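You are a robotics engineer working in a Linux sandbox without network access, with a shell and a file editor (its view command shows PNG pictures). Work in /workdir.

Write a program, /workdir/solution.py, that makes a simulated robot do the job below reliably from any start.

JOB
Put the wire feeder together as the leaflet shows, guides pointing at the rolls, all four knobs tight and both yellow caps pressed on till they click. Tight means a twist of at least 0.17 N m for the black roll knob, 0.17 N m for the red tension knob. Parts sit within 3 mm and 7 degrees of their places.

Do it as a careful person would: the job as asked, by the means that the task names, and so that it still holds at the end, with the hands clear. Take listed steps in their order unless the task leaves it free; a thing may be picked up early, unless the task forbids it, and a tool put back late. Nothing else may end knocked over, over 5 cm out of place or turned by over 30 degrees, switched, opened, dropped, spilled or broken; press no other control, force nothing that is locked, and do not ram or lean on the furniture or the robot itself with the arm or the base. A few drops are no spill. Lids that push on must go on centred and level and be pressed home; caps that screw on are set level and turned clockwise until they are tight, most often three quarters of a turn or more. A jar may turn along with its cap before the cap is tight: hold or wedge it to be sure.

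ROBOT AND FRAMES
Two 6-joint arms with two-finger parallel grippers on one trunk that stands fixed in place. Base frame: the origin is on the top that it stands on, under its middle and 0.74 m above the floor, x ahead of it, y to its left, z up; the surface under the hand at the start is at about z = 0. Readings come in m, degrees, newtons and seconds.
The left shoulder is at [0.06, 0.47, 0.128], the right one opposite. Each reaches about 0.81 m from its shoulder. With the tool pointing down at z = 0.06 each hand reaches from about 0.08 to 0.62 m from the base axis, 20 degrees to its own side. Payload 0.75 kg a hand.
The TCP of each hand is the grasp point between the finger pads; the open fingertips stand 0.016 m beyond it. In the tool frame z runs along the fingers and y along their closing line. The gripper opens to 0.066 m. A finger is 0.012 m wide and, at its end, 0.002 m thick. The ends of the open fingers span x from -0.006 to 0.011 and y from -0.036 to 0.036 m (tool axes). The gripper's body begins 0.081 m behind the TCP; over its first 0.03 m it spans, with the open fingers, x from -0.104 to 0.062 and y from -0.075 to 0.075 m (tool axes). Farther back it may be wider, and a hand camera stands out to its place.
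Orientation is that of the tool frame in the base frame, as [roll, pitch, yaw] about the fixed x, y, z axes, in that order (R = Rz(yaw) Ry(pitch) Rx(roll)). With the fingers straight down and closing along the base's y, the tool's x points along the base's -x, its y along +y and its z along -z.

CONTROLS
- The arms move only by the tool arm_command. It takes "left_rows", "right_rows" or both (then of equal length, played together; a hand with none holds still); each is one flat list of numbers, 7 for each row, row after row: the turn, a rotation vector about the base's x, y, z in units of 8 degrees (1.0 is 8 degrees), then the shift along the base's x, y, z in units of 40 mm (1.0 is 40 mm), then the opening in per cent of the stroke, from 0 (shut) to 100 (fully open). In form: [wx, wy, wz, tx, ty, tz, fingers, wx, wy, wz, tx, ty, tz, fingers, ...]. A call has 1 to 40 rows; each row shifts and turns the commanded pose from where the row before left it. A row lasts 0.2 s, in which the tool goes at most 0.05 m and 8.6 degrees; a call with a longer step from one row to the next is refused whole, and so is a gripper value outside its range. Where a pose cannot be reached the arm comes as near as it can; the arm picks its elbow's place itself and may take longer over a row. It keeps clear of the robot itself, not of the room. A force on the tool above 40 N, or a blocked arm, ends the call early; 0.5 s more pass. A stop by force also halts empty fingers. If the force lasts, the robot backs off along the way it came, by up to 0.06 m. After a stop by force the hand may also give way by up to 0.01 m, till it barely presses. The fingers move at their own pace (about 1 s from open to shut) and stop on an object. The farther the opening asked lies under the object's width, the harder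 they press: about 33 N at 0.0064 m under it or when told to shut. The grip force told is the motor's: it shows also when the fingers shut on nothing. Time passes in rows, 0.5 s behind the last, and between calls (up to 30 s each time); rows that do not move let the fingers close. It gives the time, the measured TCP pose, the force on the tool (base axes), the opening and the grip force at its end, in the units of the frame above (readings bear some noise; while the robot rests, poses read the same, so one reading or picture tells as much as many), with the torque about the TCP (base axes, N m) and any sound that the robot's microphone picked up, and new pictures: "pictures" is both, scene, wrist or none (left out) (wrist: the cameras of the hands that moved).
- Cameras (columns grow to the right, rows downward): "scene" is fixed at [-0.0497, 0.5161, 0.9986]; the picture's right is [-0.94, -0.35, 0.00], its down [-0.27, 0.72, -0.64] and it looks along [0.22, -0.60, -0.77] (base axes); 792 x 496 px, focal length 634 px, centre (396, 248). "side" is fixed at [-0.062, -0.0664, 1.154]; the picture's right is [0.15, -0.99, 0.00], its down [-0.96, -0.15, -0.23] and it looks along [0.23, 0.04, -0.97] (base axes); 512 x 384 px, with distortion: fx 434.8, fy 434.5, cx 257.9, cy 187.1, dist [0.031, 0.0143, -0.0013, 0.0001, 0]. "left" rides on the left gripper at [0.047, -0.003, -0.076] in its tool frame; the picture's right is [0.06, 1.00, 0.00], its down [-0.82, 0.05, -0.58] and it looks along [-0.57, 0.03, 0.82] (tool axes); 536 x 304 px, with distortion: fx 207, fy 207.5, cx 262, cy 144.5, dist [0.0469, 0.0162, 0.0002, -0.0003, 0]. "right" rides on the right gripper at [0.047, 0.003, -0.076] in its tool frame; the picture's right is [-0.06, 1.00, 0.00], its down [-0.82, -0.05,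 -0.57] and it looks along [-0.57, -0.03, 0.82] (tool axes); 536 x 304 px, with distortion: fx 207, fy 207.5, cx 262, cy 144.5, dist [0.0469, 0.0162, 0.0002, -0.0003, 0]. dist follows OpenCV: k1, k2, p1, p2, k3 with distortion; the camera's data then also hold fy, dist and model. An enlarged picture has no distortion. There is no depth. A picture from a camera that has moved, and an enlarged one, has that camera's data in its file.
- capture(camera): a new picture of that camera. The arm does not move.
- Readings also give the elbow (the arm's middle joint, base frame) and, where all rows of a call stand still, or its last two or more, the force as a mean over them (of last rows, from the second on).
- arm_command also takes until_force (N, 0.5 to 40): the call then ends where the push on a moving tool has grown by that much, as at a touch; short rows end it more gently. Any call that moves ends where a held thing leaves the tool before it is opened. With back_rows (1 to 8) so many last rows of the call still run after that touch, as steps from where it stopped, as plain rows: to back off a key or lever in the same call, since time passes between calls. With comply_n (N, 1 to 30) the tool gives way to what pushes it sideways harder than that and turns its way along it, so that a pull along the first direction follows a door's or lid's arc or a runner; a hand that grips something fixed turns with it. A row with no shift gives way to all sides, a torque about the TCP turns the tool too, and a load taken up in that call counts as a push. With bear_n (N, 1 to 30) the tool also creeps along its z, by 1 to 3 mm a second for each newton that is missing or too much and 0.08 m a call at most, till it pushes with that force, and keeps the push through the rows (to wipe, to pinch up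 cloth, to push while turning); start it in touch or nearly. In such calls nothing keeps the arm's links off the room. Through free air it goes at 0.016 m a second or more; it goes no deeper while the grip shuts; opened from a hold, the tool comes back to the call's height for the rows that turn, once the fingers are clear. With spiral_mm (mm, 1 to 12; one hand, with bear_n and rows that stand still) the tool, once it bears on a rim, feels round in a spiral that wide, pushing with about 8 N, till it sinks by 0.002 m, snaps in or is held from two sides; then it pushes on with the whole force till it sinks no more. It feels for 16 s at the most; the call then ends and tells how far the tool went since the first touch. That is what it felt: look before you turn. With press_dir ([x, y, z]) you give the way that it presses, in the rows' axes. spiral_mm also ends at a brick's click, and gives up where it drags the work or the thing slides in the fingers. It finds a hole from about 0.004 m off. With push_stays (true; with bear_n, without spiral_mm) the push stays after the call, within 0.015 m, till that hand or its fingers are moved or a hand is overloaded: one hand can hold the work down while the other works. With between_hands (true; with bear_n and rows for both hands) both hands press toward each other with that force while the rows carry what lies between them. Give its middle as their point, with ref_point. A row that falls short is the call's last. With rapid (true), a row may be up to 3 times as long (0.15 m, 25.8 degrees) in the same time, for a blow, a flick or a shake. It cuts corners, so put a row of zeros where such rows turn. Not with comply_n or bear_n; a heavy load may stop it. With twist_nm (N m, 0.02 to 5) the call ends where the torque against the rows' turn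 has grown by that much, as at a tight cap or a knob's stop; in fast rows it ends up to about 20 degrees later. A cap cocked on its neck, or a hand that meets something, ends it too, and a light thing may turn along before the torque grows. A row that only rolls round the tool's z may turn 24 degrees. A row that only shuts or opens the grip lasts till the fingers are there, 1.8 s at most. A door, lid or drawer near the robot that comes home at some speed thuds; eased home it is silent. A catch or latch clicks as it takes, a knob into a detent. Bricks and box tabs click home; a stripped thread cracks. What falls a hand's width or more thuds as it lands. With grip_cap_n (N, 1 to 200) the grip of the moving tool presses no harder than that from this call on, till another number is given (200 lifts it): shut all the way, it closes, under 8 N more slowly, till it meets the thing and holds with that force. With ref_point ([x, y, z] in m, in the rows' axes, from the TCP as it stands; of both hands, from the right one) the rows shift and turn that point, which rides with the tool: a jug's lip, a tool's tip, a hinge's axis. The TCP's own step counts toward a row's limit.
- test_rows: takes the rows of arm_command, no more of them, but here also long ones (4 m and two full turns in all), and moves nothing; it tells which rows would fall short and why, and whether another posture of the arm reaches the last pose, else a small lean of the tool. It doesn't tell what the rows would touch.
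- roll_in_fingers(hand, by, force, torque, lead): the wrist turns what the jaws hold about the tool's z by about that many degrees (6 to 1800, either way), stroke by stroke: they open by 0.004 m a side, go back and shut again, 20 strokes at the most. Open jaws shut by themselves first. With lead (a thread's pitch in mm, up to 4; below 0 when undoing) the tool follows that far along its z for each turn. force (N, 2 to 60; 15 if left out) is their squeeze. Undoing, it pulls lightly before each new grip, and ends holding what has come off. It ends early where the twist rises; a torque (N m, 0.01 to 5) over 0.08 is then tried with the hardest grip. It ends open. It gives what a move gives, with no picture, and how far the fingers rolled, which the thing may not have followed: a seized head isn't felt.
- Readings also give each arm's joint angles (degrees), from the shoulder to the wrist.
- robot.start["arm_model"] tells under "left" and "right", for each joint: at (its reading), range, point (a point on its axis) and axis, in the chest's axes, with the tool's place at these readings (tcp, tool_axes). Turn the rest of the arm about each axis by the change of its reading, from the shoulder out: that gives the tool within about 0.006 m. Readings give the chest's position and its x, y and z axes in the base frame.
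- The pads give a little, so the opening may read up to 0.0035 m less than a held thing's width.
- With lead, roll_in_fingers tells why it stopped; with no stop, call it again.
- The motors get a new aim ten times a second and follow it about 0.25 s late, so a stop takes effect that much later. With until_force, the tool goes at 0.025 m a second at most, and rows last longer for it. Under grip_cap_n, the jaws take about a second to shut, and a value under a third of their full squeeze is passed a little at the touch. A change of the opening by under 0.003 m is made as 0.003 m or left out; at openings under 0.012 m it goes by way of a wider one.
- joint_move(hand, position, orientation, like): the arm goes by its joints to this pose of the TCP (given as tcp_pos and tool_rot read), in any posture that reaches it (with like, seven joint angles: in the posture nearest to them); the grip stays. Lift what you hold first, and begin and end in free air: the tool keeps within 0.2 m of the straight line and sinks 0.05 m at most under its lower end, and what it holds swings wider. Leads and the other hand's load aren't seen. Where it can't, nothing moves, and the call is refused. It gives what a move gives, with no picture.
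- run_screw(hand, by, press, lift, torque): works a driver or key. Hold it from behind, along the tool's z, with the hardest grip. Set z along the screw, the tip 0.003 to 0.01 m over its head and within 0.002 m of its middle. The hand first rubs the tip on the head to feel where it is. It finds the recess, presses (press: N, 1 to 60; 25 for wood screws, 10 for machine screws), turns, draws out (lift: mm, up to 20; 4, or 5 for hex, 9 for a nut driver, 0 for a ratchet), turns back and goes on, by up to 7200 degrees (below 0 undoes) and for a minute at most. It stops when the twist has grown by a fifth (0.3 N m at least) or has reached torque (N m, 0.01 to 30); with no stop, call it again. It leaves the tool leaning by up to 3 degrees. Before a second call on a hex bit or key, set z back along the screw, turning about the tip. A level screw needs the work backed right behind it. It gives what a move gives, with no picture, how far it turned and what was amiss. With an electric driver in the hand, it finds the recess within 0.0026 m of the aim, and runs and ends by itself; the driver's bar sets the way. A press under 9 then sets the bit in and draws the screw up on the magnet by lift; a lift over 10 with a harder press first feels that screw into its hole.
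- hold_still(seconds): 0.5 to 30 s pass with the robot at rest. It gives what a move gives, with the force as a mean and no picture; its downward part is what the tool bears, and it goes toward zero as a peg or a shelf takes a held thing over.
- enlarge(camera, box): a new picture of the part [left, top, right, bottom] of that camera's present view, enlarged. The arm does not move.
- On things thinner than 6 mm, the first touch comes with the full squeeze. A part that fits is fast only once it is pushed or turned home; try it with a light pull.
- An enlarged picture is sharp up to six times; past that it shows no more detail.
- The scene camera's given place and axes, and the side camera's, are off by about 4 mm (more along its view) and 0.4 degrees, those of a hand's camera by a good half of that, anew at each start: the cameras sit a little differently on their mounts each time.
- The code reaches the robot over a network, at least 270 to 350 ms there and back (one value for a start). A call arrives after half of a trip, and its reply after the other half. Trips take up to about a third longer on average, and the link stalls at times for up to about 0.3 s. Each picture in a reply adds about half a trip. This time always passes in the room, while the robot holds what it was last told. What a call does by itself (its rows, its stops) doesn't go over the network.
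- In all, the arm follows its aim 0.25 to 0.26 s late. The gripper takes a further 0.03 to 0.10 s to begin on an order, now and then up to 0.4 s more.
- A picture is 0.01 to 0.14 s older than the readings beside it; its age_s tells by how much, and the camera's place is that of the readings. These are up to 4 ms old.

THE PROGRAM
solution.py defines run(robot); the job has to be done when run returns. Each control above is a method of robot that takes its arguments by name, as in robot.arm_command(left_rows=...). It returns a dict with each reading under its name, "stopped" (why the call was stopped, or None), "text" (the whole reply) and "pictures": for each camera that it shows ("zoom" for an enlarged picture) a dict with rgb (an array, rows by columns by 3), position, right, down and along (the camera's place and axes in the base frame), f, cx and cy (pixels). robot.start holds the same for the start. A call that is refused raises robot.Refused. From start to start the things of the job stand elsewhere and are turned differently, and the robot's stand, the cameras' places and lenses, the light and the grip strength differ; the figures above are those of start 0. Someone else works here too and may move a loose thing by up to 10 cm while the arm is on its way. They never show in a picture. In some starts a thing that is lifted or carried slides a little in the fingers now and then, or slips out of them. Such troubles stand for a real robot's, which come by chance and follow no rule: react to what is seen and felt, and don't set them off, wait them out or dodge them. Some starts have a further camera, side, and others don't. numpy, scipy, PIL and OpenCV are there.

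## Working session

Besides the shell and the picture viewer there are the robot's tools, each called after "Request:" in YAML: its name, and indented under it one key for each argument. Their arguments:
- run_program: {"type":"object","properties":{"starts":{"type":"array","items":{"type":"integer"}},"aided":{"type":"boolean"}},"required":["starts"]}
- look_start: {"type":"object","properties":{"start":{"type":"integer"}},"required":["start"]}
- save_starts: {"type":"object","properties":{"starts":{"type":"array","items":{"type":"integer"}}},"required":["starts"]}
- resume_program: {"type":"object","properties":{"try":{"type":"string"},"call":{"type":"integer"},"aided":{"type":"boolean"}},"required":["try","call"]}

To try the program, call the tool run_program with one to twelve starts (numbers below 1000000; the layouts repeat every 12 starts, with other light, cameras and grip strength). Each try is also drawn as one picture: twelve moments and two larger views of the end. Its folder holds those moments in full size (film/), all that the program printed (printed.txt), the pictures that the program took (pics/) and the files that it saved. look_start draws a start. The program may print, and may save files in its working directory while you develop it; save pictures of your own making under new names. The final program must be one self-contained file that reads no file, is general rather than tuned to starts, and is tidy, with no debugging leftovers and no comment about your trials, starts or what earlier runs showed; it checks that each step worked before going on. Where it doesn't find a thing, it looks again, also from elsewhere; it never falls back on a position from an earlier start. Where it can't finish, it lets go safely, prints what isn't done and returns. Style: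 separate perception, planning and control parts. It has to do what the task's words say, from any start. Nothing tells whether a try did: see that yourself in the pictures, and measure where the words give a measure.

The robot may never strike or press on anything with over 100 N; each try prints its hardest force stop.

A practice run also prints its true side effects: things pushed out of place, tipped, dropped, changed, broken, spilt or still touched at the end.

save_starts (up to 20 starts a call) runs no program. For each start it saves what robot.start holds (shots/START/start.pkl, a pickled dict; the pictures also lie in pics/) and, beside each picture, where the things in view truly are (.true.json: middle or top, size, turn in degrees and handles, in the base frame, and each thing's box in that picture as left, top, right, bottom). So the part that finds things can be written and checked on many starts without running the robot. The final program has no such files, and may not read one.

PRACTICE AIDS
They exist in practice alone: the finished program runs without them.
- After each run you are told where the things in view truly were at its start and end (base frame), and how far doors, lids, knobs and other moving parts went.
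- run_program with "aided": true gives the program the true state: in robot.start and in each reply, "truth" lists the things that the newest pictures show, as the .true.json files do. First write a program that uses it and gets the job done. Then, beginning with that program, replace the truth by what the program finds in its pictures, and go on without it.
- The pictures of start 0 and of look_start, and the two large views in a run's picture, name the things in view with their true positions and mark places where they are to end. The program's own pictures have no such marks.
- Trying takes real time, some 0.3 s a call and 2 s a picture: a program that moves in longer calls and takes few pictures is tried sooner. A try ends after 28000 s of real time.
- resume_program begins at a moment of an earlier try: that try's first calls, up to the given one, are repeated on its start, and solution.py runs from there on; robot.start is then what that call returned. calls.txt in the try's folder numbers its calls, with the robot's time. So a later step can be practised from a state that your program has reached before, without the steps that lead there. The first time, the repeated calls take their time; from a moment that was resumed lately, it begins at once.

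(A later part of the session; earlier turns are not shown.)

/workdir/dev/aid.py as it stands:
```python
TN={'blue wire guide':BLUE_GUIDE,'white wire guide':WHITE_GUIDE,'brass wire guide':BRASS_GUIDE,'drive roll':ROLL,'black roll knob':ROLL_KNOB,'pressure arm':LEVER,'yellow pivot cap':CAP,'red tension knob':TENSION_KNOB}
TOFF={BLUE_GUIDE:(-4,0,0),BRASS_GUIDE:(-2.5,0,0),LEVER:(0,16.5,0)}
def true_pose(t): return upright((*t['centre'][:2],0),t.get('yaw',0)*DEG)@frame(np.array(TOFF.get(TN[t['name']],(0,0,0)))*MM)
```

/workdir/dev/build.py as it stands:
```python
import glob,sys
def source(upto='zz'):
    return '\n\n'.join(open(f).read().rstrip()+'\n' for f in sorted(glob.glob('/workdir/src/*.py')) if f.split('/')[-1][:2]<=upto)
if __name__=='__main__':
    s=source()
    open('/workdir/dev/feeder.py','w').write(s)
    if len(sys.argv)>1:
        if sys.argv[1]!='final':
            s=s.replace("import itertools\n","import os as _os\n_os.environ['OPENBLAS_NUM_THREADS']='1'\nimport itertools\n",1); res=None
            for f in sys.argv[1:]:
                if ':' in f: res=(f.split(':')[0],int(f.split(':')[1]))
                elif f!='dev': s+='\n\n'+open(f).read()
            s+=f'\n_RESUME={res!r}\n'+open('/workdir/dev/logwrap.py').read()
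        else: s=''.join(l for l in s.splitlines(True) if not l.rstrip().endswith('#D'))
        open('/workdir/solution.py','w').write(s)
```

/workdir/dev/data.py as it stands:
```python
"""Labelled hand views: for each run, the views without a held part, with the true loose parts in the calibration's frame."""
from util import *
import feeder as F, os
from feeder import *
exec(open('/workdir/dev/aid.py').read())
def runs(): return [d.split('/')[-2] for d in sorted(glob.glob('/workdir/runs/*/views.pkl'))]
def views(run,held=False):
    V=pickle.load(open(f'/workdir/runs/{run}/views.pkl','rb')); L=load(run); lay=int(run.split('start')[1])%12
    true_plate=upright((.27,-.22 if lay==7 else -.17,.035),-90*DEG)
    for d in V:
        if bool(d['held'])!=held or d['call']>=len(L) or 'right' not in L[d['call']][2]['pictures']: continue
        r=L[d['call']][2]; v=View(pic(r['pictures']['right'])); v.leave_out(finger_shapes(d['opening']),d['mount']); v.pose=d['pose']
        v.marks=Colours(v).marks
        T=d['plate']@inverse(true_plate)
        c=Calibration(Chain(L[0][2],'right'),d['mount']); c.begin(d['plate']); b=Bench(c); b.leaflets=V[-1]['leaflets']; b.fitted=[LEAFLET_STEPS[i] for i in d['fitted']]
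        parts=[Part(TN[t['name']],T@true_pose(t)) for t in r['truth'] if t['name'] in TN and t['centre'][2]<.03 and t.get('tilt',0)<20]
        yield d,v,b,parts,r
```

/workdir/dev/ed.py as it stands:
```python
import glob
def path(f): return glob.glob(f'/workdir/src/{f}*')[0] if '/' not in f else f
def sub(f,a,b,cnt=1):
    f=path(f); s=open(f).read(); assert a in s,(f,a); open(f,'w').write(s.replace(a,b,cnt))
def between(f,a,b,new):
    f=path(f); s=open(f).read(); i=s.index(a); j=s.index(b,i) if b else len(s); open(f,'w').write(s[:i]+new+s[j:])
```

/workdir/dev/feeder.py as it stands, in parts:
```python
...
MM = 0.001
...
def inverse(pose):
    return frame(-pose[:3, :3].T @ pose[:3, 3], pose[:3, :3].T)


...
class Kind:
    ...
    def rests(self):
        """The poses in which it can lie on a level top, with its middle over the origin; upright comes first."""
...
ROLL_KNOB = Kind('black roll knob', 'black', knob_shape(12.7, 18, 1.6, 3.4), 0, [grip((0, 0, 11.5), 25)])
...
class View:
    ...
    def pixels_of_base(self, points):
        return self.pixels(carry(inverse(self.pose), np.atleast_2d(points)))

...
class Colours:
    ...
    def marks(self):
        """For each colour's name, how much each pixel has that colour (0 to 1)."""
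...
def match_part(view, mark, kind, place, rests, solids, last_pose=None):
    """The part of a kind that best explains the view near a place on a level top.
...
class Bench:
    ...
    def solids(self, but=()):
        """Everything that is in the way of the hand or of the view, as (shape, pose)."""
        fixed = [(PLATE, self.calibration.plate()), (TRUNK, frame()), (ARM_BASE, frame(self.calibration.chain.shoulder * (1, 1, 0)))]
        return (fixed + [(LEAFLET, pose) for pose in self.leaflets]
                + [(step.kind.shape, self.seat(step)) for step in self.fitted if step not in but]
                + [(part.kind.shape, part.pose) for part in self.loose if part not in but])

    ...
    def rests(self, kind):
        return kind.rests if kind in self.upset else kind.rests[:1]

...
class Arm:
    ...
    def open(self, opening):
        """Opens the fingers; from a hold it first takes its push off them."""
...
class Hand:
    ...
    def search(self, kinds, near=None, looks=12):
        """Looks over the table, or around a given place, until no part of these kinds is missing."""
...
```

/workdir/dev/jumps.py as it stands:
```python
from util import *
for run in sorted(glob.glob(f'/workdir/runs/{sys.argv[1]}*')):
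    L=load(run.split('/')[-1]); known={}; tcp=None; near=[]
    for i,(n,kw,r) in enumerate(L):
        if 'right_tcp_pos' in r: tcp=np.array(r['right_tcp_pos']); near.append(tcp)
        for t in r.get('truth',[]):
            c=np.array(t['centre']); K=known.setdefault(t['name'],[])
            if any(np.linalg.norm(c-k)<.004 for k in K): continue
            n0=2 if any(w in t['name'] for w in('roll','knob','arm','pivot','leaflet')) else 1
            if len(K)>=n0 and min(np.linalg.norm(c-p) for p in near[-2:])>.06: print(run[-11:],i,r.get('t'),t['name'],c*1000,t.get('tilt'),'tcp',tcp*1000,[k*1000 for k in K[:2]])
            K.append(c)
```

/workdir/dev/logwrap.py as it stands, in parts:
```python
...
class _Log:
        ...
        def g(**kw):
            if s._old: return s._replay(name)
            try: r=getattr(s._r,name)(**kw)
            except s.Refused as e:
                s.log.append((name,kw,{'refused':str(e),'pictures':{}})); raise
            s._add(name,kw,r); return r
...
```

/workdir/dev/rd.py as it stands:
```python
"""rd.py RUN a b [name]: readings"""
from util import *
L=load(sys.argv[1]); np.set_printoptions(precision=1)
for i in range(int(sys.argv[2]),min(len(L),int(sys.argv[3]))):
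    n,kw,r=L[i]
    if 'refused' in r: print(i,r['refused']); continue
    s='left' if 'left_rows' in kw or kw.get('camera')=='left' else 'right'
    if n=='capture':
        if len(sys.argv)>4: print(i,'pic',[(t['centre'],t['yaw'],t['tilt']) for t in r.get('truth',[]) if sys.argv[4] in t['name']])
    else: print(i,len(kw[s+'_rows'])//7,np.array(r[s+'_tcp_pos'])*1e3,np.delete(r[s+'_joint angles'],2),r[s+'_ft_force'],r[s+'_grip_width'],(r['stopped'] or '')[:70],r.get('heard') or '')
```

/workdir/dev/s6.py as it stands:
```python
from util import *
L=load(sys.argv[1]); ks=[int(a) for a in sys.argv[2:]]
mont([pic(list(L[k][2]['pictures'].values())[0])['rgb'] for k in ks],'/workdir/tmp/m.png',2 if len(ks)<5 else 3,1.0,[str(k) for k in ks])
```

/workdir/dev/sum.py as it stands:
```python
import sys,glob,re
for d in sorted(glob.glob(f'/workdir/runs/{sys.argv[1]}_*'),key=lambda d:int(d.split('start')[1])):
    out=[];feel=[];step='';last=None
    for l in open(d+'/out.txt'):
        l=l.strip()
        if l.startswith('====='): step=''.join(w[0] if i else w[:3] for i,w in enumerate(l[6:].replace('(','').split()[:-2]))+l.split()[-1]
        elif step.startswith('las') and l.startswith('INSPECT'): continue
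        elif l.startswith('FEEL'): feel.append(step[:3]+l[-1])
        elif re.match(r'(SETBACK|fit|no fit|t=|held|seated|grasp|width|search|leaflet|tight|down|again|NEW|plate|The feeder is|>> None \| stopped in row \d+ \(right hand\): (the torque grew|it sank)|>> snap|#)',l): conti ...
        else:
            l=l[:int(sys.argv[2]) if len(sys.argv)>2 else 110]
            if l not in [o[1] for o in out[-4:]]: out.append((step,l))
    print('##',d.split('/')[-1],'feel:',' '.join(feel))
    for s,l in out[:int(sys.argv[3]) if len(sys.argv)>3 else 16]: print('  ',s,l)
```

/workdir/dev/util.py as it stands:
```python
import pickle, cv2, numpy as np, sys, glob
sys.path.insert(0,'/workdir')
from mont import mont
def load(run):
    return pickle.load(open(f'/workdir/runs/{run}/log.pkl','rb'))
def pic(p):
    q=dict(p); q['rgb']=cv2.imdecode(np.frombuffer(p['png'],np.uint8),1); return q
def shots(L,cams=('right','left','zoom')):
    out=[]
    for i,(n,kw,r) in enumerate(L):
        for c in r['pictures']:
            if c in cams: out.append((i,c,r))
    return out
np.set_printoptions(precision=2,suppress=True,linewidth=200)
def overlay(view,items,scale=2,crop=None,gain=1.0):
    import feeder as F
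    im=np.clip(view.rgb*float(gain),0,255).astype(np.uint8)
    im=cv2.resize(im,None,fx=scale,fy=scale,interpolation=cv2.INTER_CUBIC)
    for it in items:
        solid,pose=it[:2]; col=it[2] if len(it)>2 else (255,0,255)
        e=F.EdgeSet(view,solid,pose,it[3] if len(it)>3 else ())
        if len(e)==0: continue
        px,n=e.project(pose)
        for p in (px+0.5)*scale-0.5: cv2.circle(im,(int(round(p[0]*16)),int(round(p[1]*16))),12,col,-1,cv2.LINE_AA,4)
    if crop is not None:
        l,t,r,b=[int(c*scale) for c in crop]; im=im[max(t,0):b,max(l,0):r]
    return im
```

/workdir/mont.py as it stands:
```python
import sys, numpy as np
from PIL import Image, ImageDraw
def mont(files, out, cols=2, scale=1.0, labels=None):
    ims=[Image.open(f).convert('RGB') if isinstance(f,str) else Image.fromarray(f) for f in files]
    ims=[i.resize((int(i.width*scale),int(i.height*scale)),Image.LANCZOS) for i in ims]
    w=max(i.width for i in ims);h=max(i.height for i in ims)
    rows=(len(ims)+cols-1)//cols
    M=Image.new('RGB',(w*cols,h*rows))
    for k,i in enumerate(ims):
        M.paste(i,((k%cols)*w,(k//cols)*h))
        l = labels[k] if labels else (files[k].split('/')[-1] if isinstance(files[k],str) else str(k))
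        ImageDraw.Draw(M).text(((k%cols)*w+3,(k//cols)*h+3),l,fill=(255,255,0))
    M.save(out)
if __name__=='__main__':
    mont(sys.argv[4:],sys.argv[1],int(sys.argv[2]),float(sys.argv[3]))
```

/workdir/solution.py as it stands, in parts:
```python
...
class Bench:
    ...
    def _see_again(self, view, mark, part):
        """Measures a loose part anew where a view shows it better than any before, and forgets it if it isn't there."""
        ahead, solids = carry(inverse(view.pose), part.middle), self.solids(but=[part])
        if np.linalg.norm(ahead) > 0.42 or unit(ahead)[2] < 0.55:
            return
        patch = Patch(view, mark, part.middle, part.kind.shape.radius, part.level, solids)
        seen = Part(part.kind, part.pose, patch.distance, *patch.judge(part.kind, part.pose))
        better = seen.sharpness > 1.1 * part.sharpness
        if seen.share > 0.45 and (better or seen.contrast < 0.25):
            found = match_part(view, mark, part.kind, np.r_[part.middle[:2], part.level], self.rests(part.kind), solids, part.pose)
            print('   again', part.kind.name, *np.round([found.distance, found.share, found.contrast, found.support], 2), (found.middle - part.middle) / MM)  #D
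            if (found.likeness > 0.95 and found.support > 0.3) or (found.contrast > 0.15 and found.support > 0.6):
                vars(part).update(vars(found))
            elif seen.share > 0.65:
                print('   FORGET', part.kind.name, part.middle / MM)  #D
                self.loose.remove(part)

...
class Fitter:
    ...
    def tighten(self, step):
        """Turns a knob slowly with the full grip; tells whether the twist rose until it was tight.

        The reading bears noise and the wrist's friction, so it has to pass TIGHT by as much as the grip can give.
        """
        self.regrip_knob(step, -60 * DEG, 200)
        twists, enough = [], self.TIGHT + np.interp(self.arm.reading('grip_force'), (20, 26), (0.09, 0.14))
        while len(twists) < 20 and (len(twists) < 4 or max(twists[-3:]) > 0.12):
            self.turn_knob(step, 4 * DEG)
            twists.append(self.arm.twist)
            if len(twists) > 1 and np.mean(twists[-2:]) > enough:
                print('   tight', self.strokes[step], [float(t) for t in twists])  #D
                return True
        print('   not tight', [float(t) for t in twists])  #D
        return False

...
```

```bash
cd /workdir; python3 dev/sum.py 035 140 24 | grep -v 'set down at'
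```

```text
## 035_start159 feel: bra0 dri0 yel0
## 035_start166 feel: bra0
   blarkos222 FORGET black roll knob [472.7  32.4   9. ]
   blarkos222 GONE
## 035_start167 feel: pre0
   preaos319 >> None | stopped in row 5 (right hand): the held thing left the tool; the commanded pose is now the measured one
   preaos319 pressure arm (outlet side): the part has slipped out of the fingers
## 035_start168 feel: blu0 bra0
   whigm34 ASIDE [0. 9. 0.]
   bragos55 >> None | stopped in row 5 (right hand): the held thing left the tool; the commanded pose is now the measured one
   bragos55 brass guide (outlet side): the part has slipped out of the fingers
   bragos66 FORGET pressure arm [227.9 192.3  11.5]
   driros123 >> None | stopped in row 6 (right hand): the held thing left the tool; the commanded pose is now the measured one
   driros123 drive roll (outlet side): the part has slipped out of the fingers
   driros123 FORGET black roll knob [297.   63.9   9. ]
   blarkis155 INSPECT black roll knob (inlet side)
## 035_start169 feel: blu0 bra0
   blarkis145 FORGET black roll knob [385.3 -61.8   9. ]
   blarkis145 GONE
   blarkos233 FORGET black roll knob [459.3 -12.1   9. ]
   blarkos233 FORGET black roll knob [457.5 -11.6   9. ]
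## 035_start170 feel: red0
   driris76 >> None | stopped in row 5 (right hand): the held thing left the tool; the commanded pose is now the measured one
   driris76 drive roll (inlet side): the part has slipped out of the fingers
   blarkos227 not tight [0.2, 0.1, 0.1, 0.08]
## 035_start171 feel: blu0 bra0 dri0
   blarkis117 FORGET drive roll [290.9 207.1   6.8]
## 035_start172 feel: blu0 dri0
    FORGET black roll knob [ 197.8 -206.5    9. ]
   blarkis134 not tight [0.13, 0.19, 0.22, 0.18, 0.18, 0.12, 0.06, 0.06]
   blarkos241 FORGET black roll knob [349.9  96.7   9. ]
   blarkos241 GONE
   blarkos241 not tight [0.16, 0.18, 0.14, 0.09, 0.04, 0.1]
## 035_start173 feel: 
   blugis19 >> None | stopped in row 1 (right hand): the held thing left the tool; the commanded pose is now the measured one
   blugis19 blue guide (inlet side): the part has slipped out of the fingers
   blugis32 ROUTE TIGHT [-13]
   blugis32 ROUTE TIGHT [-24]
   blugis32 ROUTE TIGHT [-12]
   blugis32 ROUTE TIGHT [-15]
   blugis32 ROUTE TIGHT [-47]
   blugis32 ROUTE TIGHT [-11]
   blugis32 ROUTE TIGHT [-44]
   blugis32 ROUTE TIGHT [-45]
   blugis32 ROUTE TIGHT [-34]
   blugis32 ROUTE TIGHT [-39]
   blugis32 ROUTE TIGHT [-31]
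   blugis32 ROUTE TIGHT [-24]
   blugis32 ROUTE TIGHT [-49]
   blugis32 ROUTE TIGHT [-44]
   blugis32 ROUTE TIGHT [-32]
   blugis32 ROUTE TIGHT [-34]
   blugis32 ROUTE TIGHT [-26]
   blugis32 ROUTE TIGHT [-30]
   blugis32 ROUTE TIGHT [-48]
   blugis32 ROUTE TIGHT [-46]
   blugis32 ROUTE TIGHT [-47]
## 035_start174 feel: blu0
    FORGET black roll knob [184.3 129.    9. ]
   whigm57 ASIDE [4.5 7.8 0. ]
   blarkis165 not tight [0.17, 0.12, 0.07, -0.01]
   blarkos275 not tight [0.19, 0.12, 0.03, -0.02]
   blarkos275 not tight [0.15, 0.16, 0.12, 0.07, 0.09]
## 035_start175 feel: 
    FORGET black roll knob [245.3 148.5   9. ]
   whigm39 ASIDE [-9.  0.  0.]
## 035_start176 feel: 
   whigm56 ASIDE [0. 9. 0.]
   blarkis148 FORGET black roll knob [372.9 -85.5   9. ]
   blarkis148 GONE
   blarkis148 not tight [0.14, 0.12, 0.06, 0.09]
   blarkis148 not tight [0.26, 0.19, 0.23, 0.14, 0.08, 0.04, -0.01]
   blarkos270 NO GRASP [467.9  96.7   9. ] 0.0 10.534281969374337
   blarkos270 HELP [0.5 0.1 0. ] call 270
   blarkos270 ROUTE TIGHT [-11, -4, -7, -8, -9, -5, -2]
   blarkos270 ROUTE TIGHT [-9, -4, -4, -6, -6, -3, 0]
   redtkis466 not tight [0.12, 0.09, 0.04, 0.07]
```

```bash
cd /workdir/dev; python3 jumps.py 035 | cut -c1-110; cd ..; awk '/===== blue guide/{p=1} /===== white/{p=0} p' runs/035_start173/out.txt | uniq -c -w 14 | cut -c1-150; awk '/===== black roll knob \(outlet/{p=1} /stroke/{p=0} p' runs/035_start169/out.txt | cut -c1-150 | head -30
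```

```text
35_start166 223 460.1 black roll knob [412.  86.   9.] 0 tcp [473.1  27.5  55.4] [array([386., -42.,   9.]), a
35_start168 131 283.6 drive roll [317.  97.   7.] 180 tcp [308.2   7.5 107.4] [array([108., 111.,   7.]), arra
35_start168 131 283.6 black roll knob [280.  24.   9.] 0 tcp [308.2   7.5 107.4] [array([400.,  -7.,   9.]), a
35_start172 242 483.5 black roll knob [422. 135.   9.] 0 tcp [357.6  81.4  50.8] [array([352.,  90.,   9.]), a
35_start176 289 586.3 black roll knob [475.  86.  47.] 11 tcp [ 303.9 -484.9  283.5] [array([378., -93.,   9.]
35_start176 291 594.0 black roll knob [198.  18.  51.] 1 tcp [ 303.8 -484.8  283.7] [array([378., -93.,   9.])
35_start176 293 596.6 black roll knob [193.  23.  29.] 0 tcp [ 303.7 -484.8  283.7] [array([378., -93.,   9.])
35_start176 294 598.6 black roll knob [194.  22.  24.] 2 tcp [ 303.7 -484.8  283.7] [array([378., -93.,   9.])
35_start176 295 600.4 black roll knob [193.  23.  13.] 0 tcp [ 303.6 -484.8  283.8] [array([378., -93.,   9.])
35_start176 296 602.2 black roll knob [195.  20.   9.] 1 tcp [ 303.6 -484.8  283.8] [array([378., -93.,   9.])
      1 ===== blue guide (inlet side) call 19
      1    fit 0.6 239 chi2 4.0 [-0.  -0.3 -0.1] [-0.3  0.1  0.9]
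      1    again blue guide 0.14 0.98 0.84 0.62 [-1.   0.6  0. ]
      1    again white guide 0.14 1.0 0.88 0.71 [-1.6 -0.4  0. ]
      1   grasp [167.1 -82.6  32. ] lean 0 q [ 75.   14.3 102.   -4.9  61.6   9.1] open 20.999999999999996 cost 5.05
      1    t=70.2 miss [-0.1  0.  -0.1] [-1.3 -2.1 -0.4] F [0.6 0.2 2.1]
      1    t=72.5 miss [ 0.  -0.1 -0.3] [0.2 0.2 0.1] F [-0.2 -0.1  1.2]
      1    width 10.6 23.5
      1    t=75.9 miss [-0.3  0.   0. ] [ 0.6  2.6 -2. ] F [ 0.   1.2 -2.4]
      1    fit 0.59 199 chi2 2.0 [-0.1 -0.2 -0. ] [-0.  -0.1  0.4]
      1    held 0.16 83 [-0.  3. -0.] [ 0.6  0.2 -2.4]
      1   set down at [ 137.  -171.6    0. ] 0.0
      1    >> None | stopped in row 1 (right hand): the held thing left the tool; the commanded pose is now the measured one
      1 blue guide (inlet side): the part has slipped out of the fingers
      1   SETBACK at call 28
      1    t=82.9 miss [-0.1  0.1  0.3] [-0.2  1.8 -2.3] F [ 0.1  1.3 -2.9]
      1    fit 0.61 341 chi2 0.9 [-0.  -0.1  0.1] [0.2 0.2 0.2]
      1    NEW blue guide 0.2 1.0 0.83 0.74 [142.4 -46.4   6.9] 90
      1 ===== blue guide (inlet side) call 32
      1    fit 0.76 181 chi2 5.3 [ 0.   0.1 -0.2] [-0.3  0.4  1.5]
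      1    again white guide 0.14 0.88 0.74 0.67 [-7.9 -3.2  0. ]
      1    again blue guide 0.13 1.0 0.89 0.64 [-0.8 -0.9  0. ]
      1   grasp [139.9 -32.1  15. ] lean 42 q [ 83.8  54.9  44.7 -14.9 119.2 -14. ] open 58.3 cost 9.71
      1    t=94.2 miss [-0.4 -0.1  0.1] [ 0.7 -0.5 -1.8] F [-0.2  0.1  1.3]
      1    t=96.5 miss [-0.  -0.2 -0. ] [0.4 0.1 0.5] F [-0.4  0.5  3.2]
      1    width 46.9 22.6
      1    t=100.6 miss [-0.5  0.3  0.3] [-0.5  0.7 -5. ] F [ 0.2  2.2 -2.9]
      1    fit 0.78 183 chi2 29.9 [ 0.1 -0.1 -0.1] [-0.2 -0.2  1.9]
      1    held 0.69 168 [-0.  -0.1 -0. ] [-1.  -0.1  1.5]
     80    ROUTE TIGHT [-13]
      1 blue guide (inlet side): there is no free spot to set the part down
      1   SETBACK at call 39
      1    t=124.2 miss [0.4 0.2 0.1] [-0.2  1.4 -6.2] F [ 0.9  2.  -2.9]
      1    fit 0.64 371 chi2 1.3 [-0.  -0.1 -0. ] [-0.3  0.3 -0.1]
      1    held 0.72 168 [ 0. -0. -0.] [-0.1  0.   0.1]
      1 ===== blue guide (inlet side) call 41
      1   set down at [ 131.6 -237.     0. ] 0.0
      1    fit 0.62 356 chi2 2.0 [-0.1  0.1 -0. ] [ 0.3 -0.6  0.8]
      1    held 0.82 168 [-0.1 -2.   0.2] [-0.3  0.1 -0.1]
      1    t=134.8 miss [ 0.1 -0.2  0.2] [ 0.4 -0.2 -0.4] F [0.7 1.5 2.1]
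      1    t=136.9 miss [ 0.1 -0.1 -0.4] [ 0.8  0.9 -1. ] F [0.3 0.8 1.2]
      1    down [0.7 0.3 0. ]
      1    t=143.7 miss [-0.3  0.3  0.2] [-0.5  1.3 -2.6] F [ 0.   0.4 -3.3]
      1    fit 0.64 291 chi2 4.4 [-0.1  0.1  0.2] [ 0.2 -0.   0.9]
      1    again pressure arm 0.27 1.0 0.9 0.49 [-3.9  3.1 -0. ]
      1    again blue guide 0.13 0.59 0.89 0.78 [-0.8  1.4  0. ]
      1    fit 0.61 501 chi2 3.3 [-0.1 -0.  -0. ] [-0.3  0.9  0.8]
      1    again blue guide 0.14 1.0 0.83 0.65 [0.2 0.3 0. ]
      1   grasp [ 133.1 -234.3   29. ] lean 0 q [ 73.  -11.9 135.4  -4.8  54.4  44.4] open 38.0 cost 0.78
      1    t=156.6 miss [ 0.2  0.2 -0.3] [ 0.4  0.1 -0.1] F [0.4 0.8 2.1]
      1    t=158.9 miss [-0.2 -0.2  0.2] [-0.4 -1.  -0.6] F [-0.4  1.8  1.7]
      1    width 13.0 22.4
      1    t=162.4 miss [ 0.4 -0.   0.3] [1.2 3.8 1. ] F [ 0.1  0.1 -3.8]
      1    fit 0.69 202 chi2 0.8 [ 0.  0. -0.] [-0.2 -0.1  0.3]
      1    held 0.69 184 [ 0.1 -0.7 -0.1] [-1.4 -0.   1.4]
      1    fit 0.65 377 chi2 4.8 [ 0.2 -0.1  0.1] [-0.2  0.8  0. ]
      1    held 0.49 184 [-0.3  0.9  0.6] [ 0.5 -0.  -0.4]
      1    t=171.4 miss [-0.2  0.   0.6] [-1.3  0.1 -1.5] F [0.5 1.1 1.3]
      1    t=173.3 miss [-0.   0.1  0.1] [-0.4  0.2 -0. ] F [-0.4  0.5  0.8]
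      1    t=173.3 off seat [-0.5  0.2 11. ] tilt 0.1 F [-0.4  0.5  0.8]
      2    t=175.8 off seat [ 0.4 -0.  -0.6] tilt 0.2 F [-1.7 -1.2 12.5]
      1    fit 0.63 400 chi2 1.5 [ 0.1 -0.1 -0. ] [0.2 0.1 0.3]
      1    held 0.48 184 [ 0.1 -1.5 -0.4] [-0.8 -0.   0.1]
      1    t=175.8 off seat [ 0.3 -0.6 -0.7] tilt 1.4 F [-1.7 -1.2 12.5]
      1    t=181.4 miss [-0.9  0.5  0.1] [ 0.1  0.6 -8.4] F [ 0.3  0.4 -2.3]
      1    fit 0.61 791 chi2 4.3 [0.  0.4 0.1] [-0.   0.2  0.2]
      1    again brass guide 0.21 0.99 0.82 0.63 [-1.  -0.5  0. ]
      1    seated blue guide (inlet side) | 0.59 182 [-0.5 -0.  -0.1] [ 0.2 -0.2 -0.8] 1.0 0.94
===== black roll knob (outlet side) call 233
   fit 0.6 96 chi2 0.2 [-0.1 -0.   0. ] [ 0.2  0.2 -0. ]
   again black roll knob 0.13 1.0 0.86 0.25 [-2.4 -0.3  0. ]
   FORGET black roll knob [459.3 -12.1   9. ]
  GONE
  search ['black roll knob']
   fit 0.51 169 chi2 0.8 [ 0.  -0.1 -0. ] [0.2 0.1 0.6]
   NEW black roll knob 0.3 1.0 0.75 0.65 [457.5 -11.6   9. ] 0
   no fit 0.0 0
   again black roll knob 0.14 1.0 0.87 0.3 [ 0.1 -0.7  0. ]
   FORGET black roll knob [457.5 -11.6   9. ]
  GONE
  search ['black roll knob']
   fit 0.5 191 chi2 1.4 [ 0.  -0.1 -0. ] [ 0.3 -0.7  0.1]
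   NEW black roll knob 0.3 1.0 0.75 0.66 [457.7 -11.1   9. ] 0
   no fit 0.0 0
   again black roll knob 0.14 1.0 0.84 0.5 [-0.1 -0.6  0. ]
  grasp [457.5 -11.9  19.6] lean 12 q [48.8 49.2 44.8 -0.  73.3  4.5] open 41.0 cost 2.12
   t=517.6 miss [-0.1  0.4  0.2] [-1.3  2.1 -1.8] F [-2.  -1.2  1.1]
   t=519.8 miss [0.1 0.1 0. ] [-1.   0.4  0.8] F [0.8 1.8 1.2]
   width 23.099999999999998 28.0
   t=523.2 miss [-0.4  0.3 -0.5] [ 7.  -3.6 -5.3] F [ 2.8  3.6 -2.7]
   no fit 0.0 0
   held 0.48 121 [0. 1. 0.] [-0.7 -0.1  0.9]
   fit 0.59 111 chi2 2.4 [ 0.1 -0.1 -0. ] [0.2 0.7 0.4]
   held 0.53 121 [ 0.1 -0.3 -0. ] [-0.2 -0.   0.1]
   t=530.2 miss [-0.1 -0.3  0.1] [-0.9 -1.1 -3.2] F [0.2 0.8 2.7]
   t=531.9 miss [-0.1  0.2 -0. ] [-1.4  1.3 -0.5] F [0.8 1.6 1.6]
   t=533.7 miss [0.4 0.2 0.5] [ 0.3 -0.5  0.5] F [ 0.3 -0.4 -3.5]
   t=535.5 miss [-0.  -0.1 -0.2] [ 1.2  0.7 -0.5] F [0.9 0.2 2.7]
```

```bash
cd /workdir/dev; cat > h4.py <<'EOF'
from data import *
ims=[];lab=[]
for run,calls in [('035_start169',(146,147,234,235,238,239,242,243)),('035_start176',(149,150))]:
    V=pickle.load(open(f'/workdir/runs/{run}/views.pkl','rb'))
    for d,v,b,parts,r in views(run):
        if d['call'] in calls:
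            ks=[(n,p) for n,p in d['loose'] if n.startswith('black')]
            n,p=min(ks,key=lambda e:np.linalg.norm(e[1][:3,3]-d['tool'][:3,3]))
            px=v.pixels_of_base(p[:3,3]+9*MM*Z)[0]
            f=match_part(v,v.marks['black'],ROLL_KNOB,p[:3,3]*(1,1,0),ROLL_KNOB.rests[:1],b.solids(),p)
            print(run,d['call'],f.distance,f.share,f.contrast,f.support)
            ims.append(overlay(v,[(ROLL_KNOB.shape,inverse(v.pose)@f.pose)],4,(px[0]-60,px[1]-50,px[0]+60,px[1]+50),1.5)); lab.append(str(d['call']))
mont(ims,'/workdir/tmp/m.png',3,1.0,lab)
EOF
python3 h4.py
```

```text
035_start169 147 0.13144417643355005 1.0 0.7839128200898019 0.2875621404234661
035_start169 235 0.13468909214193436 1.0 0.8615465512543548 0.2521358504952686
035_start169 239 0.13622591674738055 1.0 0.8702079976938187 0.2973193608243658
035_start169 243 0.13836427322102698 1.0 0.8361023048949398 0.5008723330135162
035_start176 150 0.12976648611526445 1.0 0.785426834002644 0.2838176858802964
```

View /workdir/tmp/m.png

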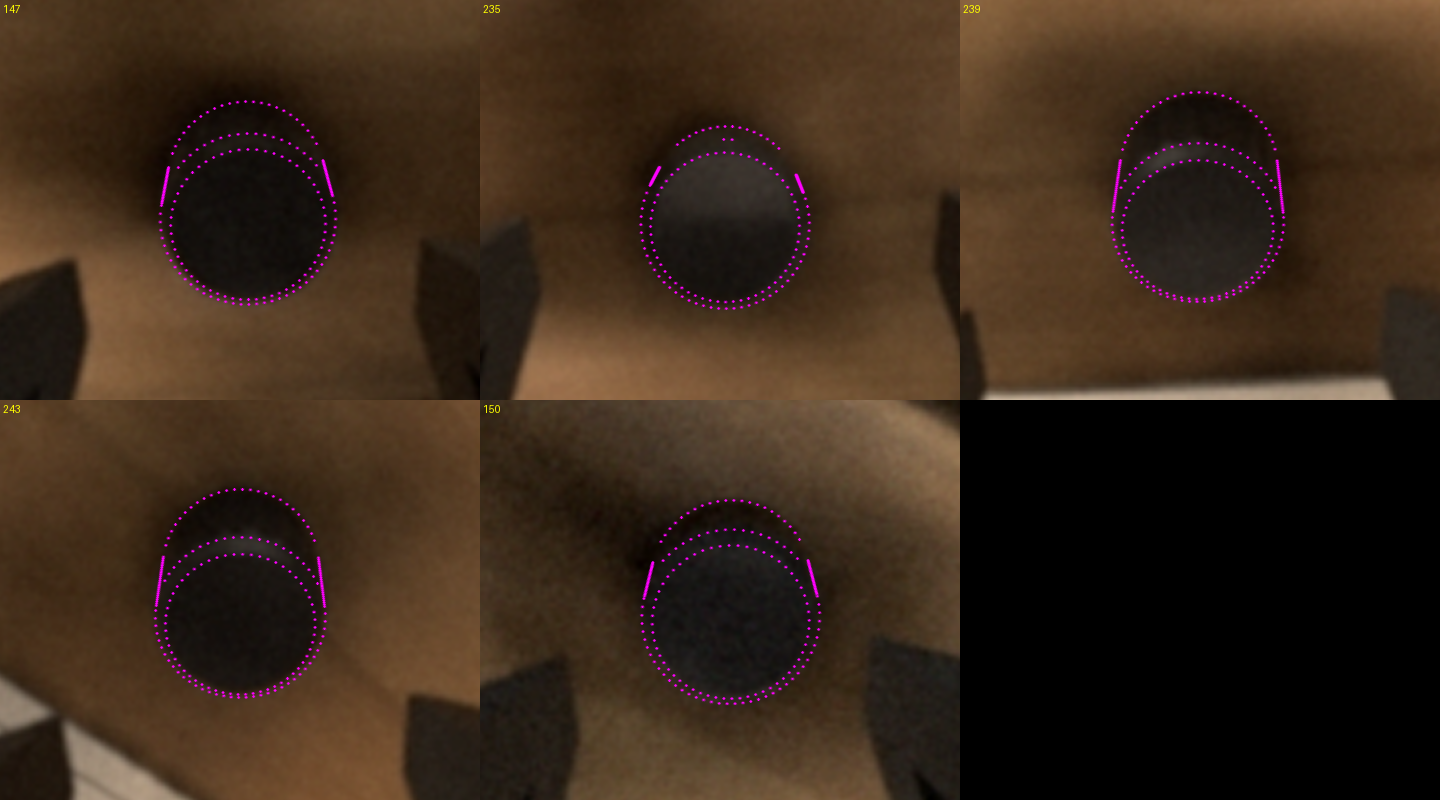

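```bash
cd /workdir/dev; python3 - <<'EOF'
import glob,re,numpy as np,collections
lo=collections.defaultdict(list)
for f in sorted(glob.glob('/workdir/runs/0[123]*/out.txt')):
    if int(f.split('/')[-2][:3])<14: continue
    ls=open(f).read().split('\n')
    for l,m in zip(ls,ls[1:]):
        if l.startswith('   again'):
            n=[float(x) for x in re.findall(r'-?\d+\.?\d*',l)]
            if 'FORGET' in m and n[2]+n[3]>0.8: print(f.split('/')[-2],l.strip()[:60],'|',m[m.index('['):])
            elif 'FORGET' not in m and n[0]<.17: lo[l.split()[1]].append(n[2:4])
np.set_printoptions(precision=2)
for k,v in lo.items(): v=np.array(v); print(k,len(v),np.percentile(v[:,0],[0,1,5,50]),np.percentile(v[:,1],[0,1,5,50]))
EOF
```

```text
014_start30 again white guide 0.13 0.83 0.81 0.3 [-12.9  -1.5   3.1] | [308.5 -42.6  15. ]
018_start36 again pressure arm 0.24 0.83 0.79 0.26 [ 7.5 25.7  0. ] | [221.8 190.8  11.5]
019_start47 again white guide 0.25 0.74 0.55 0.31 [-7.9  5.7  0. ] | [ 193.6 -136.6   14.9]
019_start47 again black roll knob 0.22 1.0 0.28 0.53 [ 0.5 -1.6  0. ] | [ 155.9 -113.2    9. ]
028_start143 again white guide 0.25 0.79 0.58 0.25 [-10.6   1.6   0. ] | [ 192.5 -135.6   14.9]
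028_start143 again drive roll 0.2 1.0 0.44 0.41 [-3.1  5.7  0. ] | [ 151.1 -122.8    6.8]
034_start113 again pressure arm 0.26 1.0 0.6 0.26 [-5.4 25.6 -0. ] | [209.8 199.9  11.5]
034_start159 again brass guide 0.13 0.78 0.54 0.37 [-0.5  6.6  0. ] | [ 272.5 -262.9   50. ]
034_start159 again brass guide 0.11 0.77 0.42 0.39 [1.5 7.7 0. ] | [ 267.9 -250.1   50. ]
034_start159 again brass guide 0.13 0.76 0.53 0.41 [-0.7 10.6  0. ] | [ 272.5 -258.    50. ]
034_start159 again brass guide 0.1 0.8 0.37 0.45 [0.8 6.9 0. ] | [ 268.1 -246.8   50. ]
034_start159 again black roll knob 0.2 0.86 0.78 0.21 [ 4.  -6.4  0. ] | [261.9 -37.    9. ]
034_start159 again brass guide 0.11 0.68 0.49 0.42 [2.8 0.5 0. ] | [ 266.8 -245.5   50. ]
034_start159 again brass guide 0.1 0.73 0.4 0.45 [1.  7.3 0. ] | [ 267.4 -247.2   50. ]
035_start169 again black roll knob 0.13 1.0 0.78 0.29 [-0.7 -0.8  0. ] | [385.3 -61.8   9. ]
035_start169 again black roll knob 0.13 1.0 0.86 0.25 [-2.4 -0.3  0. ] | [459.3 -12.1   9. ]
035_start169 again black roll knob 0.14 1.0 0.87 0.3 [ 0.1 -0.7  0. ] | [457.5 -11.6   9. ]
035_start172 again black roll knob 0.3 1.0 0.13 0.69 [-2.2  4.5  0. ] | [ 197.8 -206.5    9. ]
035_start176 again black roll knob 0.13 1.0 0.79 0.28 [-0.2  1.3  0. ] | [372.9 -85.5   9. ]
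blue 182 [0.68 0.7  0.83 0.87] [0.31 0.54 0.58 0.69]
white 196 [0.49 0.64 0.72 0.92] [0.35 0.46 0.59 0.75]
brass 233 [0.36 0.53 0.61 0.89] [0.33 0.36 0.4  0.48]
drive 288 [0.85 0.87 0.88 0.93] [0.44 0.49 0.53 0.68]
black 389 [0.45 0.65 0.76 0.85] [0.31 0.34 0.39 0.6 ]
pressure 231 [0.8  0.85 0.88 0.94] [0.23 0.5  0.54 0.67]
yellow 461 [0.62 0.71 0.82 0.89] [0.35 0.38 0.44 0.6 ]
red 251 [0.51 0.67 0.83 0.88] [0.42 0.45 0.48 0.58]
```

```bash
cd /workdir/dev; python3 rd.py 035_start173 20 33 blue | cut -c1-170; python3 s6.py 035_start173 21 26 32 34; python3 - <<'EOF'
import glob,re,numpy as np,collections
for f in sorted(glob.glob('/workdir/runs/0[123]*/out.txt')):
    if int(f.split('/')[-2][:3])<18: continue
    ls=open(f).read().split('\n'); step=''
    for i,l in enumerate(ls):
        if l.startswith('====='): step=l[6:11]
        if l.startswith('  grasp'): g=l
        if l.startswith('   width') and step[:3] in('blu','whi','bra') and not 12.3<float(l.split()[1])<13.6 and float(l.split()[1])<20:
            nxt=ls[i+1:i+14]; h=[x.split()[1] for x in nxt if x.startswith('   held')]
            print(f.split('/')[-2],step,round(float(l.split()[1]),1),l.split()[2],re.search(r'lean \d+',g)[0],g[g.index('open'):][:9],h,[x[-25:] for x in nxt if 'fingers' in x])
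EOF
```

```text
20 22 [180.5 -80.1  69.7] [ 75.2  15.2 101.1  -5.4  63.1   9.3] [-1.1, -4.1, 0.1] 0.0208  
21 pic [([0.186, -0.079, 0.015], -115.0, 0)]
22 4 [178.3 -80.7  51.1] [ 75.2  15.9 104.1  -5.   58.1   9.8] [0.6, 0.2, 2.1] 0.0208  
23 7 [179.1 -78.4  29.7] [ 75.1  18.3 105.1  -5.   54.4   9.8] [-0.2, -0.1, 1.2] 0.0208  
24 2 [179.4 -78.7  29.3] [ 74.9  18.4 105.2  -4.6  54.3   9.3] [-0.1, -1.9, 3.7] 0.0106  
25 5 [181.2 -76.1  69.1] [ 74.9  15.3 101.1  -4.7  61.8   9.4] [0.0, 1.2, -2.4] 0.0073  
26 pic [([0.156, -0.054, 0.009], -175.0, 90)]
27 9 [181.6 -75.6  70. ] [ 74.9  15.2 101.   -4.8  61.8   9.4] [-0.7, -1.0, -1.1] 0.0 stopped in row 1 (right hand): the held thing left the tool; the comma 
28 2 [181.6 -75.6  70.1] [ 74.9  15.2 101.   -4.8  61.8   9.4] [-0.3, -0.6, -0.5] 0.0  
29 1 [181.7 -75.6  70.1] [ 74.9  15.2 101.   -4.9  61.8   9.6] [0.8, 0.4, -0.7] 0.01  
30 6 [182.5 -73.8 117.8] [75.  12.3 95.4 -4.8 70.5  9.3] [0.1, 1.3, -2.9] 0.01  
31 1 [182.9 -72.7 120.9] [75.  12.2 95.1 -4.8 70.7  9.3] [0.3, -0.6, -2.1] 0.066  
32 pic [([0.158, -0.054, 0.007], -175.0, 90)]
018_start41 blue  8.4 33.2 lean 0 open 27.0 ['0.68', '0.62'] []
019_start29 blue  11.2 32.8 lean 0 open 27.0 ['0.59', '0.6'] []
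019_start31 white 12.0 23.0 lean 0 open 35.0 ['0.77', '0.72'] []
019_start33 brass 10.3 33.1 lean 0 open 35.0 ['0.44', '0.55'] ['lipped out of the fingers']
019_start45 brass 10.1 24.9 lean 0 open 35.0 ['0.44', '0.53'] []
021_start103 white 11.4 24.2 lean 0 open 35.0 ['0.73', '0.76'] []
021_start112 brass 9.8 33.0 lean 12 open 35.0 ['0.75', '0.81'] []
021_start113 blue  8.4 22.1 lean 0 open 20.9 ['0.49', '0.6'] []
021_start115 white 12.3 25.0 lean 0 open 35.0 ['0.68', '0.72'] []
021_start117 brass 9.7 32.5 lean 0 open 35.0 ['0.47', '0.6'] []
022_start113 blue  8.4 21.7 lean 0 open 20.9 ['0.47', '0.5'] []
022_start124 brass 9.9 19.9 lean 12 open 35.0 ['0.69'] ['lipped out of the fingers']
022_start127 white 11.5 27.1 lean 0 open 27.0 ['0.68'] ['lipped out of the fingers']
025_start113 blue  10.0 22.6 lean 0 open 20.9 ['0.66', '0.68'] []
025_start9 brass 10.0 32.9 lean 0 open 35.0 ['0.58', '0.58'] []
026_start19 white 11.2 29.5 lean 0 open 35.0 ['0.72', '0.72'] []
026_start9 brass 10.0 33.1 lean 0 open 35.0 ['0.57', '0.58'] []
026_start9 brass 10.0 33.6 lean 0 open 35.0 ['0.61', '0.65'] []
034_start113 blue  8.4 22.1 lean 0 open 27.0 ['0.65', '0.65'] []
034_start160 brass 9.9 32.9 lean 12 open 35.0 ['0.75', '0.75'] []
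034_start163 white 12.0 21.2 lean 0 open 35.0 ['0.73', '0.69'] []
034_start165 brass 9.8 33.6 lean 0 open 35.0 ['0.57', '0.72'] []
035_start168 brass 11.6 25.5 lean 0 open 27.0 ['0.59', '0.53'] []
035_start172 brass 9.9 23.2 lean 12 open 35.0 ['0.74', '0.8'] []
035_start173 blue  10.6 23.5 lean 0 open 20.9 ['0.16'] ['lipped out of the fingers']
```

View /workdir/tmp/m.png

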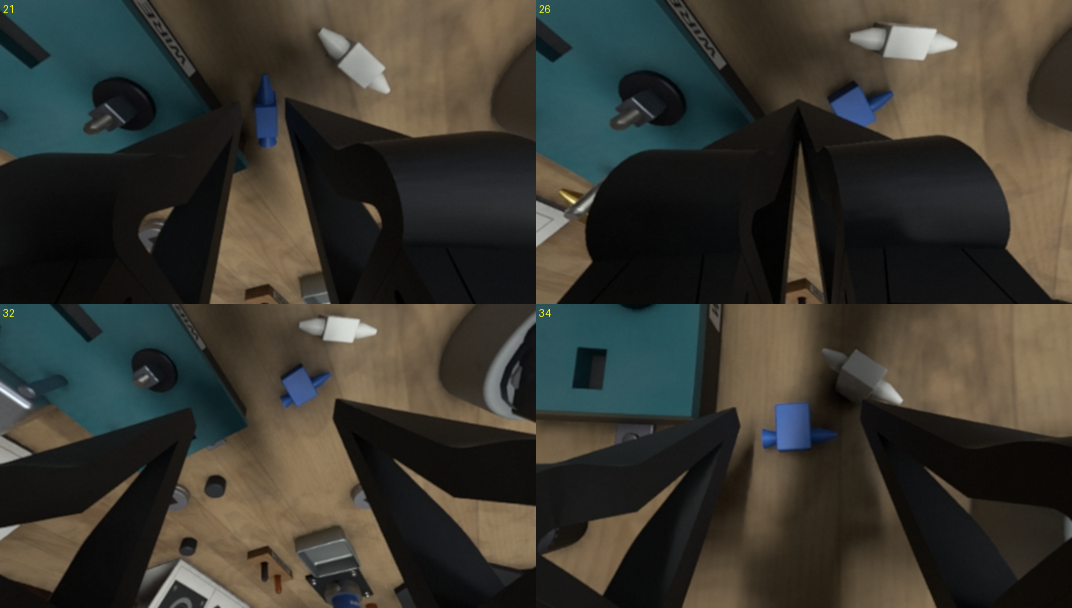

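```bash
cd /workdir/dev; python3 - <<'EOF'
from util import *
import re
np.set_printoptions(precision=0)
for d in sorted(glob.glob('/workdir/runs/0[123]*/log.pkl')):
    run=d.split('/')[-2]
    if int(run[:3])<14: continue
    src=open(f'/workdir/runs/{run}/solution.py').read()
    inj='DROP' in src or 'SPOIL' in src
    if inj or 'slipped' not in open(f'/workdir/runs/{run}/out.txt').read(): continue
    L=load(run); lifts=0; w0=None
    for i in range(2,len(L)):
        n,kw,r=L[i]
        if 'refused' in r or 'right_rows' not in kw: continue
        shut=kw['right_rows'][6]==0
        if kw.get('grip_cap_n')==200 and r['right_tcp_pos'][2]<.045 and r['right_grip_width']>.004: lifts+=1; w0=r['right_grip_width']; i0=i; z0=r['right_tcp_pos'][2]; t0=r['t']; f0=r['right_grip_force']
        elif not shut: w0=None
        elif w0 and r['right_grip_width']<w0-.003:
            print(run,'lift',lifts,'w',w0,'F',f0,'calls after',i-i0,'dt',round(r['t']-t0,1),'dz',round((r['right_tcp_pos'][2]-z0)*1e3),(r['stopped'] or '')[:18]); w0=None
EOF
```

```text
021_start110 lift 15 w 0.0236 F 30.3 calls after 3 dt 4.8 dz 88 stopped in row 6 (
034_start159 lift 9 w 0.0236 F 32.5 calls after 1 dt 2.4 dz 44 stopped in row 5 (
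035_start167 lift 10 w 0.0237 F 33.5 calls after 1 dt 2.7 dz 42 stopped in row 5 (
035_start168 lift 3 w 0.0132 F 26.6 calls after 1 dt 2.5 dz 36 stopped in row 5 (
035_start168 lift 7 w 0.0386 F 25.7 calls after 3 dt 5.3 dz 91 stopped in row 6 (
035_start170 lift 4 w 0.0388 F 24.5 calls after 1 dt 1.7 dz 38 stopped in row 5 (
035_start173 lift 1 w 0.0106 F 23.5 calls after 1 dt 1.9 dz 40 
```

```bash
cd /workdir/dev; python3 - <<'EOF'
from util import *
np.set_printoptions(precision=2)
for run,a,b in (('035_start176',185,270),):
  L=load(run)
  for i in range(a,b):
    n,kw,r=L[i]
    if 'ref_point' in kw or 'grip_cap_n' in kw: print(i,len(kw['right_rows'])//7,kw.get('grip_cap_n') or np.round(np.array(kw['ref_point'][:2])*1e3,1),r['right_joint angles'][6],r['right_ft_force'],r['right_ft_torque'][2],r['right_grip_width'],r['right_grip_force'],np.round(np.array(r['right_tcp_pos'])*1e3,1),'STOP' if r['stopped'] else '')
EOF
```

```text
189 2 15 -162.2 [-0.5, -2.9, 0.6] -0.04 0.023 14.8 [ 253.  -119.2   79.7] 
190 15 [-0.3 -0. ] 162.4 [-0.1, -1.7, -0.3] 0.06 0.0227 12.9 [ 252.6 -118.7   79.3] 
197 2 15 -162.1 [2.6, 3.8, 0.4] -0.05 0.0237 14.0 [ 251.2 -120.8   77.9] 
198 15 [1.4 1.6] 162.4 [-0.5, -1.7, 0.3] 0.02 0.0227 13.6 [ 252.  -122.9   77.4] 
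204 2 15 -162.0 [-1.7, -5.2, 0.4] 0.05 0.0237 13.9 [ 250.3 -121.4   74.7] 
205 15 [2.4 2.3] 162.9 [-3.2, -5.2, 5.9] 0.08 0.0224 14.0 [ 251.9 -123.8   73.7] 
212 2 15 -162.1 [0.4, 0.6, 0.6] -0.03 0.0234 13.5 [ 251.5 -120.5   76.7] 
213 15 [1.1 1.2] 162.6 [-2.1, -2.6, -1.9] 0.05 0.0227 13.2 [ 252.  -121.8   76.4] 
220 2 15 -162.6 [1.2, 1.6, -0.1] 0.01 0.0234 13.0 [ 252.7 -119.    77.1] 
221 15 [-0.1 -0.2] 107.9 [-0.6, -1.0, 1.5] -0.11 0.0227 12.9 [ 248.  -115.4   76.4] STOP
226 2 200 -58.8 [2.2, 2.2, 6.2] -0.02 0.0237 25.4 [ 251.  -116.5   73.9] 
227 1 [ 1.6 -2.5] -56.5 [2.4, 2.0, 3.9] 0.14 0.0237 24.6 [ 251.1 -116.5   73.9] 
228 1 [ 1.5 -2.6] -52.2 [1.3, 1.2, 2.6] 0.12 0.0234 24.9 [ 251.4 -116.7   73.8] 
229 1 [ 1.1 -2.4] -47.9 [1.2, 1.5, 3.5] 0.06 0.023 24.8 [ 251.6 -117.    73.9] 
230 1 [ 1.  -2.2] -44.2 [0.0, 0.2, 4.6] 0.09 0.0224 25.1 [ 251.8 -117.1   73.9] 
238 2 15 -162.1 [-2.2, -5.3, 0.1] 0.03 0.024 14.5 [ 253.6 -118.    80.6] 
239 15 [-1.  -1.2] -143.9 [5.8, 8.7, -0.8] -0.17 0.0218 7.9 [ 259.6 -115.8   81.5] STOP
244 2 200 -60.3 [-2.1, -3.7, 0.2] 0.04 0.0237 24.9 [ 250.3 -115.7   75.2] 
245 1 [ 2.2 -3.4] -58.4 [-2.9, -4.4, 1.7] 0.26 0.0237 25.2 [ 250.4 -115.7   75.3] 
246 1 [ 2.1 -3.4] -53.6 [-1.5, -2.0, 2.2] 0.19 0.024 25.2 [ 250.8 -115.8   75.2] 
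247 1 [ 1.8 -3.3] -49.7 [-3.1, -4.2, 2.1] 0.23 0.024 25.2 [ 250.9 -115.6   75.3] 
248 1 [ 1.7 -3.5] -45.4 [-1.5, -4.7, 1.2] 0.14 0.024 24.8 [ 251.2 -115.5   75.3] 
249 1 [ 1.4 -3.6] -40.7 [-2.4, -2.6, 2.3] 0.08 0.0237 25.6 [ 251.4 -115.4   75.2] 
250 1 [ 1.2 -3.7] -36.8 [-1.9, -4.2, -0.3] 0.04 0.0234 25.4 [ 251.8 -115.1   74.9] 
251 1 [ 0.8 -4. ] -32.4 [-1.3, -3.9, -0.6] -0.01 0.0227 24.9 [ 252.1 -114.7   74.9] 
256 2 15 -163.1 [1.5, 3.6, 0.3] 0.0 0.0227 15.0 [ 250.  -122.1   74.6] 
257 15 [2.6 2.8] -159.9 [-0.4, -2.2, 0.5] -0.01 0.023 10.2 [ 249.8 -121.7   75. ] STOP
264 2 200 -60.9 [0.4, 1.9, -0.9] 0.0 0.0234 25.0 [ 251.4 -117.6   76.4] 
265 1 [ 1.2 -1.7] -59.1 [-0.4, -0.8, -0.3] 0.27 0.0234 24.7 [ 251.5 -117.5   76.5] 
266 1 [ 1.1 -1.7] -55.0 [1.8, 2.0, -3.3] 0.34 0.0237 25.0 [ 251.4 -117.2   76.6] 
```

```bash
cd /workdir/dev; python3 - <<'EOF'
from ed import *
sub('70',"(len(twists) < 4 or max(twists[-3:]) > 0.12)","(len(twists) < 6 or max(twists[-6:]) > 0.12)")
sub('45',"""            if (found.likeness > 0.95 and found.support > 0.3) or""","""            in_the_dark = part.kind.colour == 'black' and found.distance < 0.17
            if (found.likeness > 0.95 and found.support > (0.15 if in_the_dark else 0.3)) or""")
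EOF
python3 build.py; python3 build.py final; cd ..; cp solution.py tmp/solution_036.py; wc solution.py; grep -n -E 'print|#D|global|pickle|open\(' solution.py | grep -v 'arm.open\|def open'; python3 -m pyflakes solution.py 2>&1 | head; awk 'length>140' solution.py | wc -l; sed -n 1,30p solution.py
```

```text
  2231  13276 112466 solution.py
1828:                print(f'{name}: {setback}')
2228:        print(f'Giving up: {setback}.')
2231:    print('Not done: ' + ', '.join(map(str, left)) if left else 'The feeder is assembled.')
python3.13: No module named pyflakes
4
"""Puts the wire feeder together in the leaflet's order: guides, drive rolls, roll knobs, pressure arms, caps, tension knobs.

Perception fits solid models of the feeder and its parts to the edges and colours in the hand camera's
pictures. The feeder's plate also serves as a gauge, from which the errors of the arm and its camera are learnt.

Planning chooses grasps, routes and places to look from that the arm can reach and that touch nothing.

Control moves the right hand through the steps and checks each one: parts by their height and their look on
the seat, knobs by their twist, caps by their click. The left hand passes on what the right can't find or get at.
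After a setback the hand draws up, looks again and takes the step up anew.

Lengths are in metres and angles in radians unless a section says otherwise; a pose is a 4 x 4 matrix.
"""

import itertools
from collections import Counter
from contextlib import contextmanager, suppress
from dataclasses import dataclass, replace
from functools import cache, cached_property

import cv2
import numpy as np
from scipy.spatial import ConvexHull, cKDTree
from scipy.spatial.transform import Rotation


# =============================================================================
# Geometry
# =============================================================================
```

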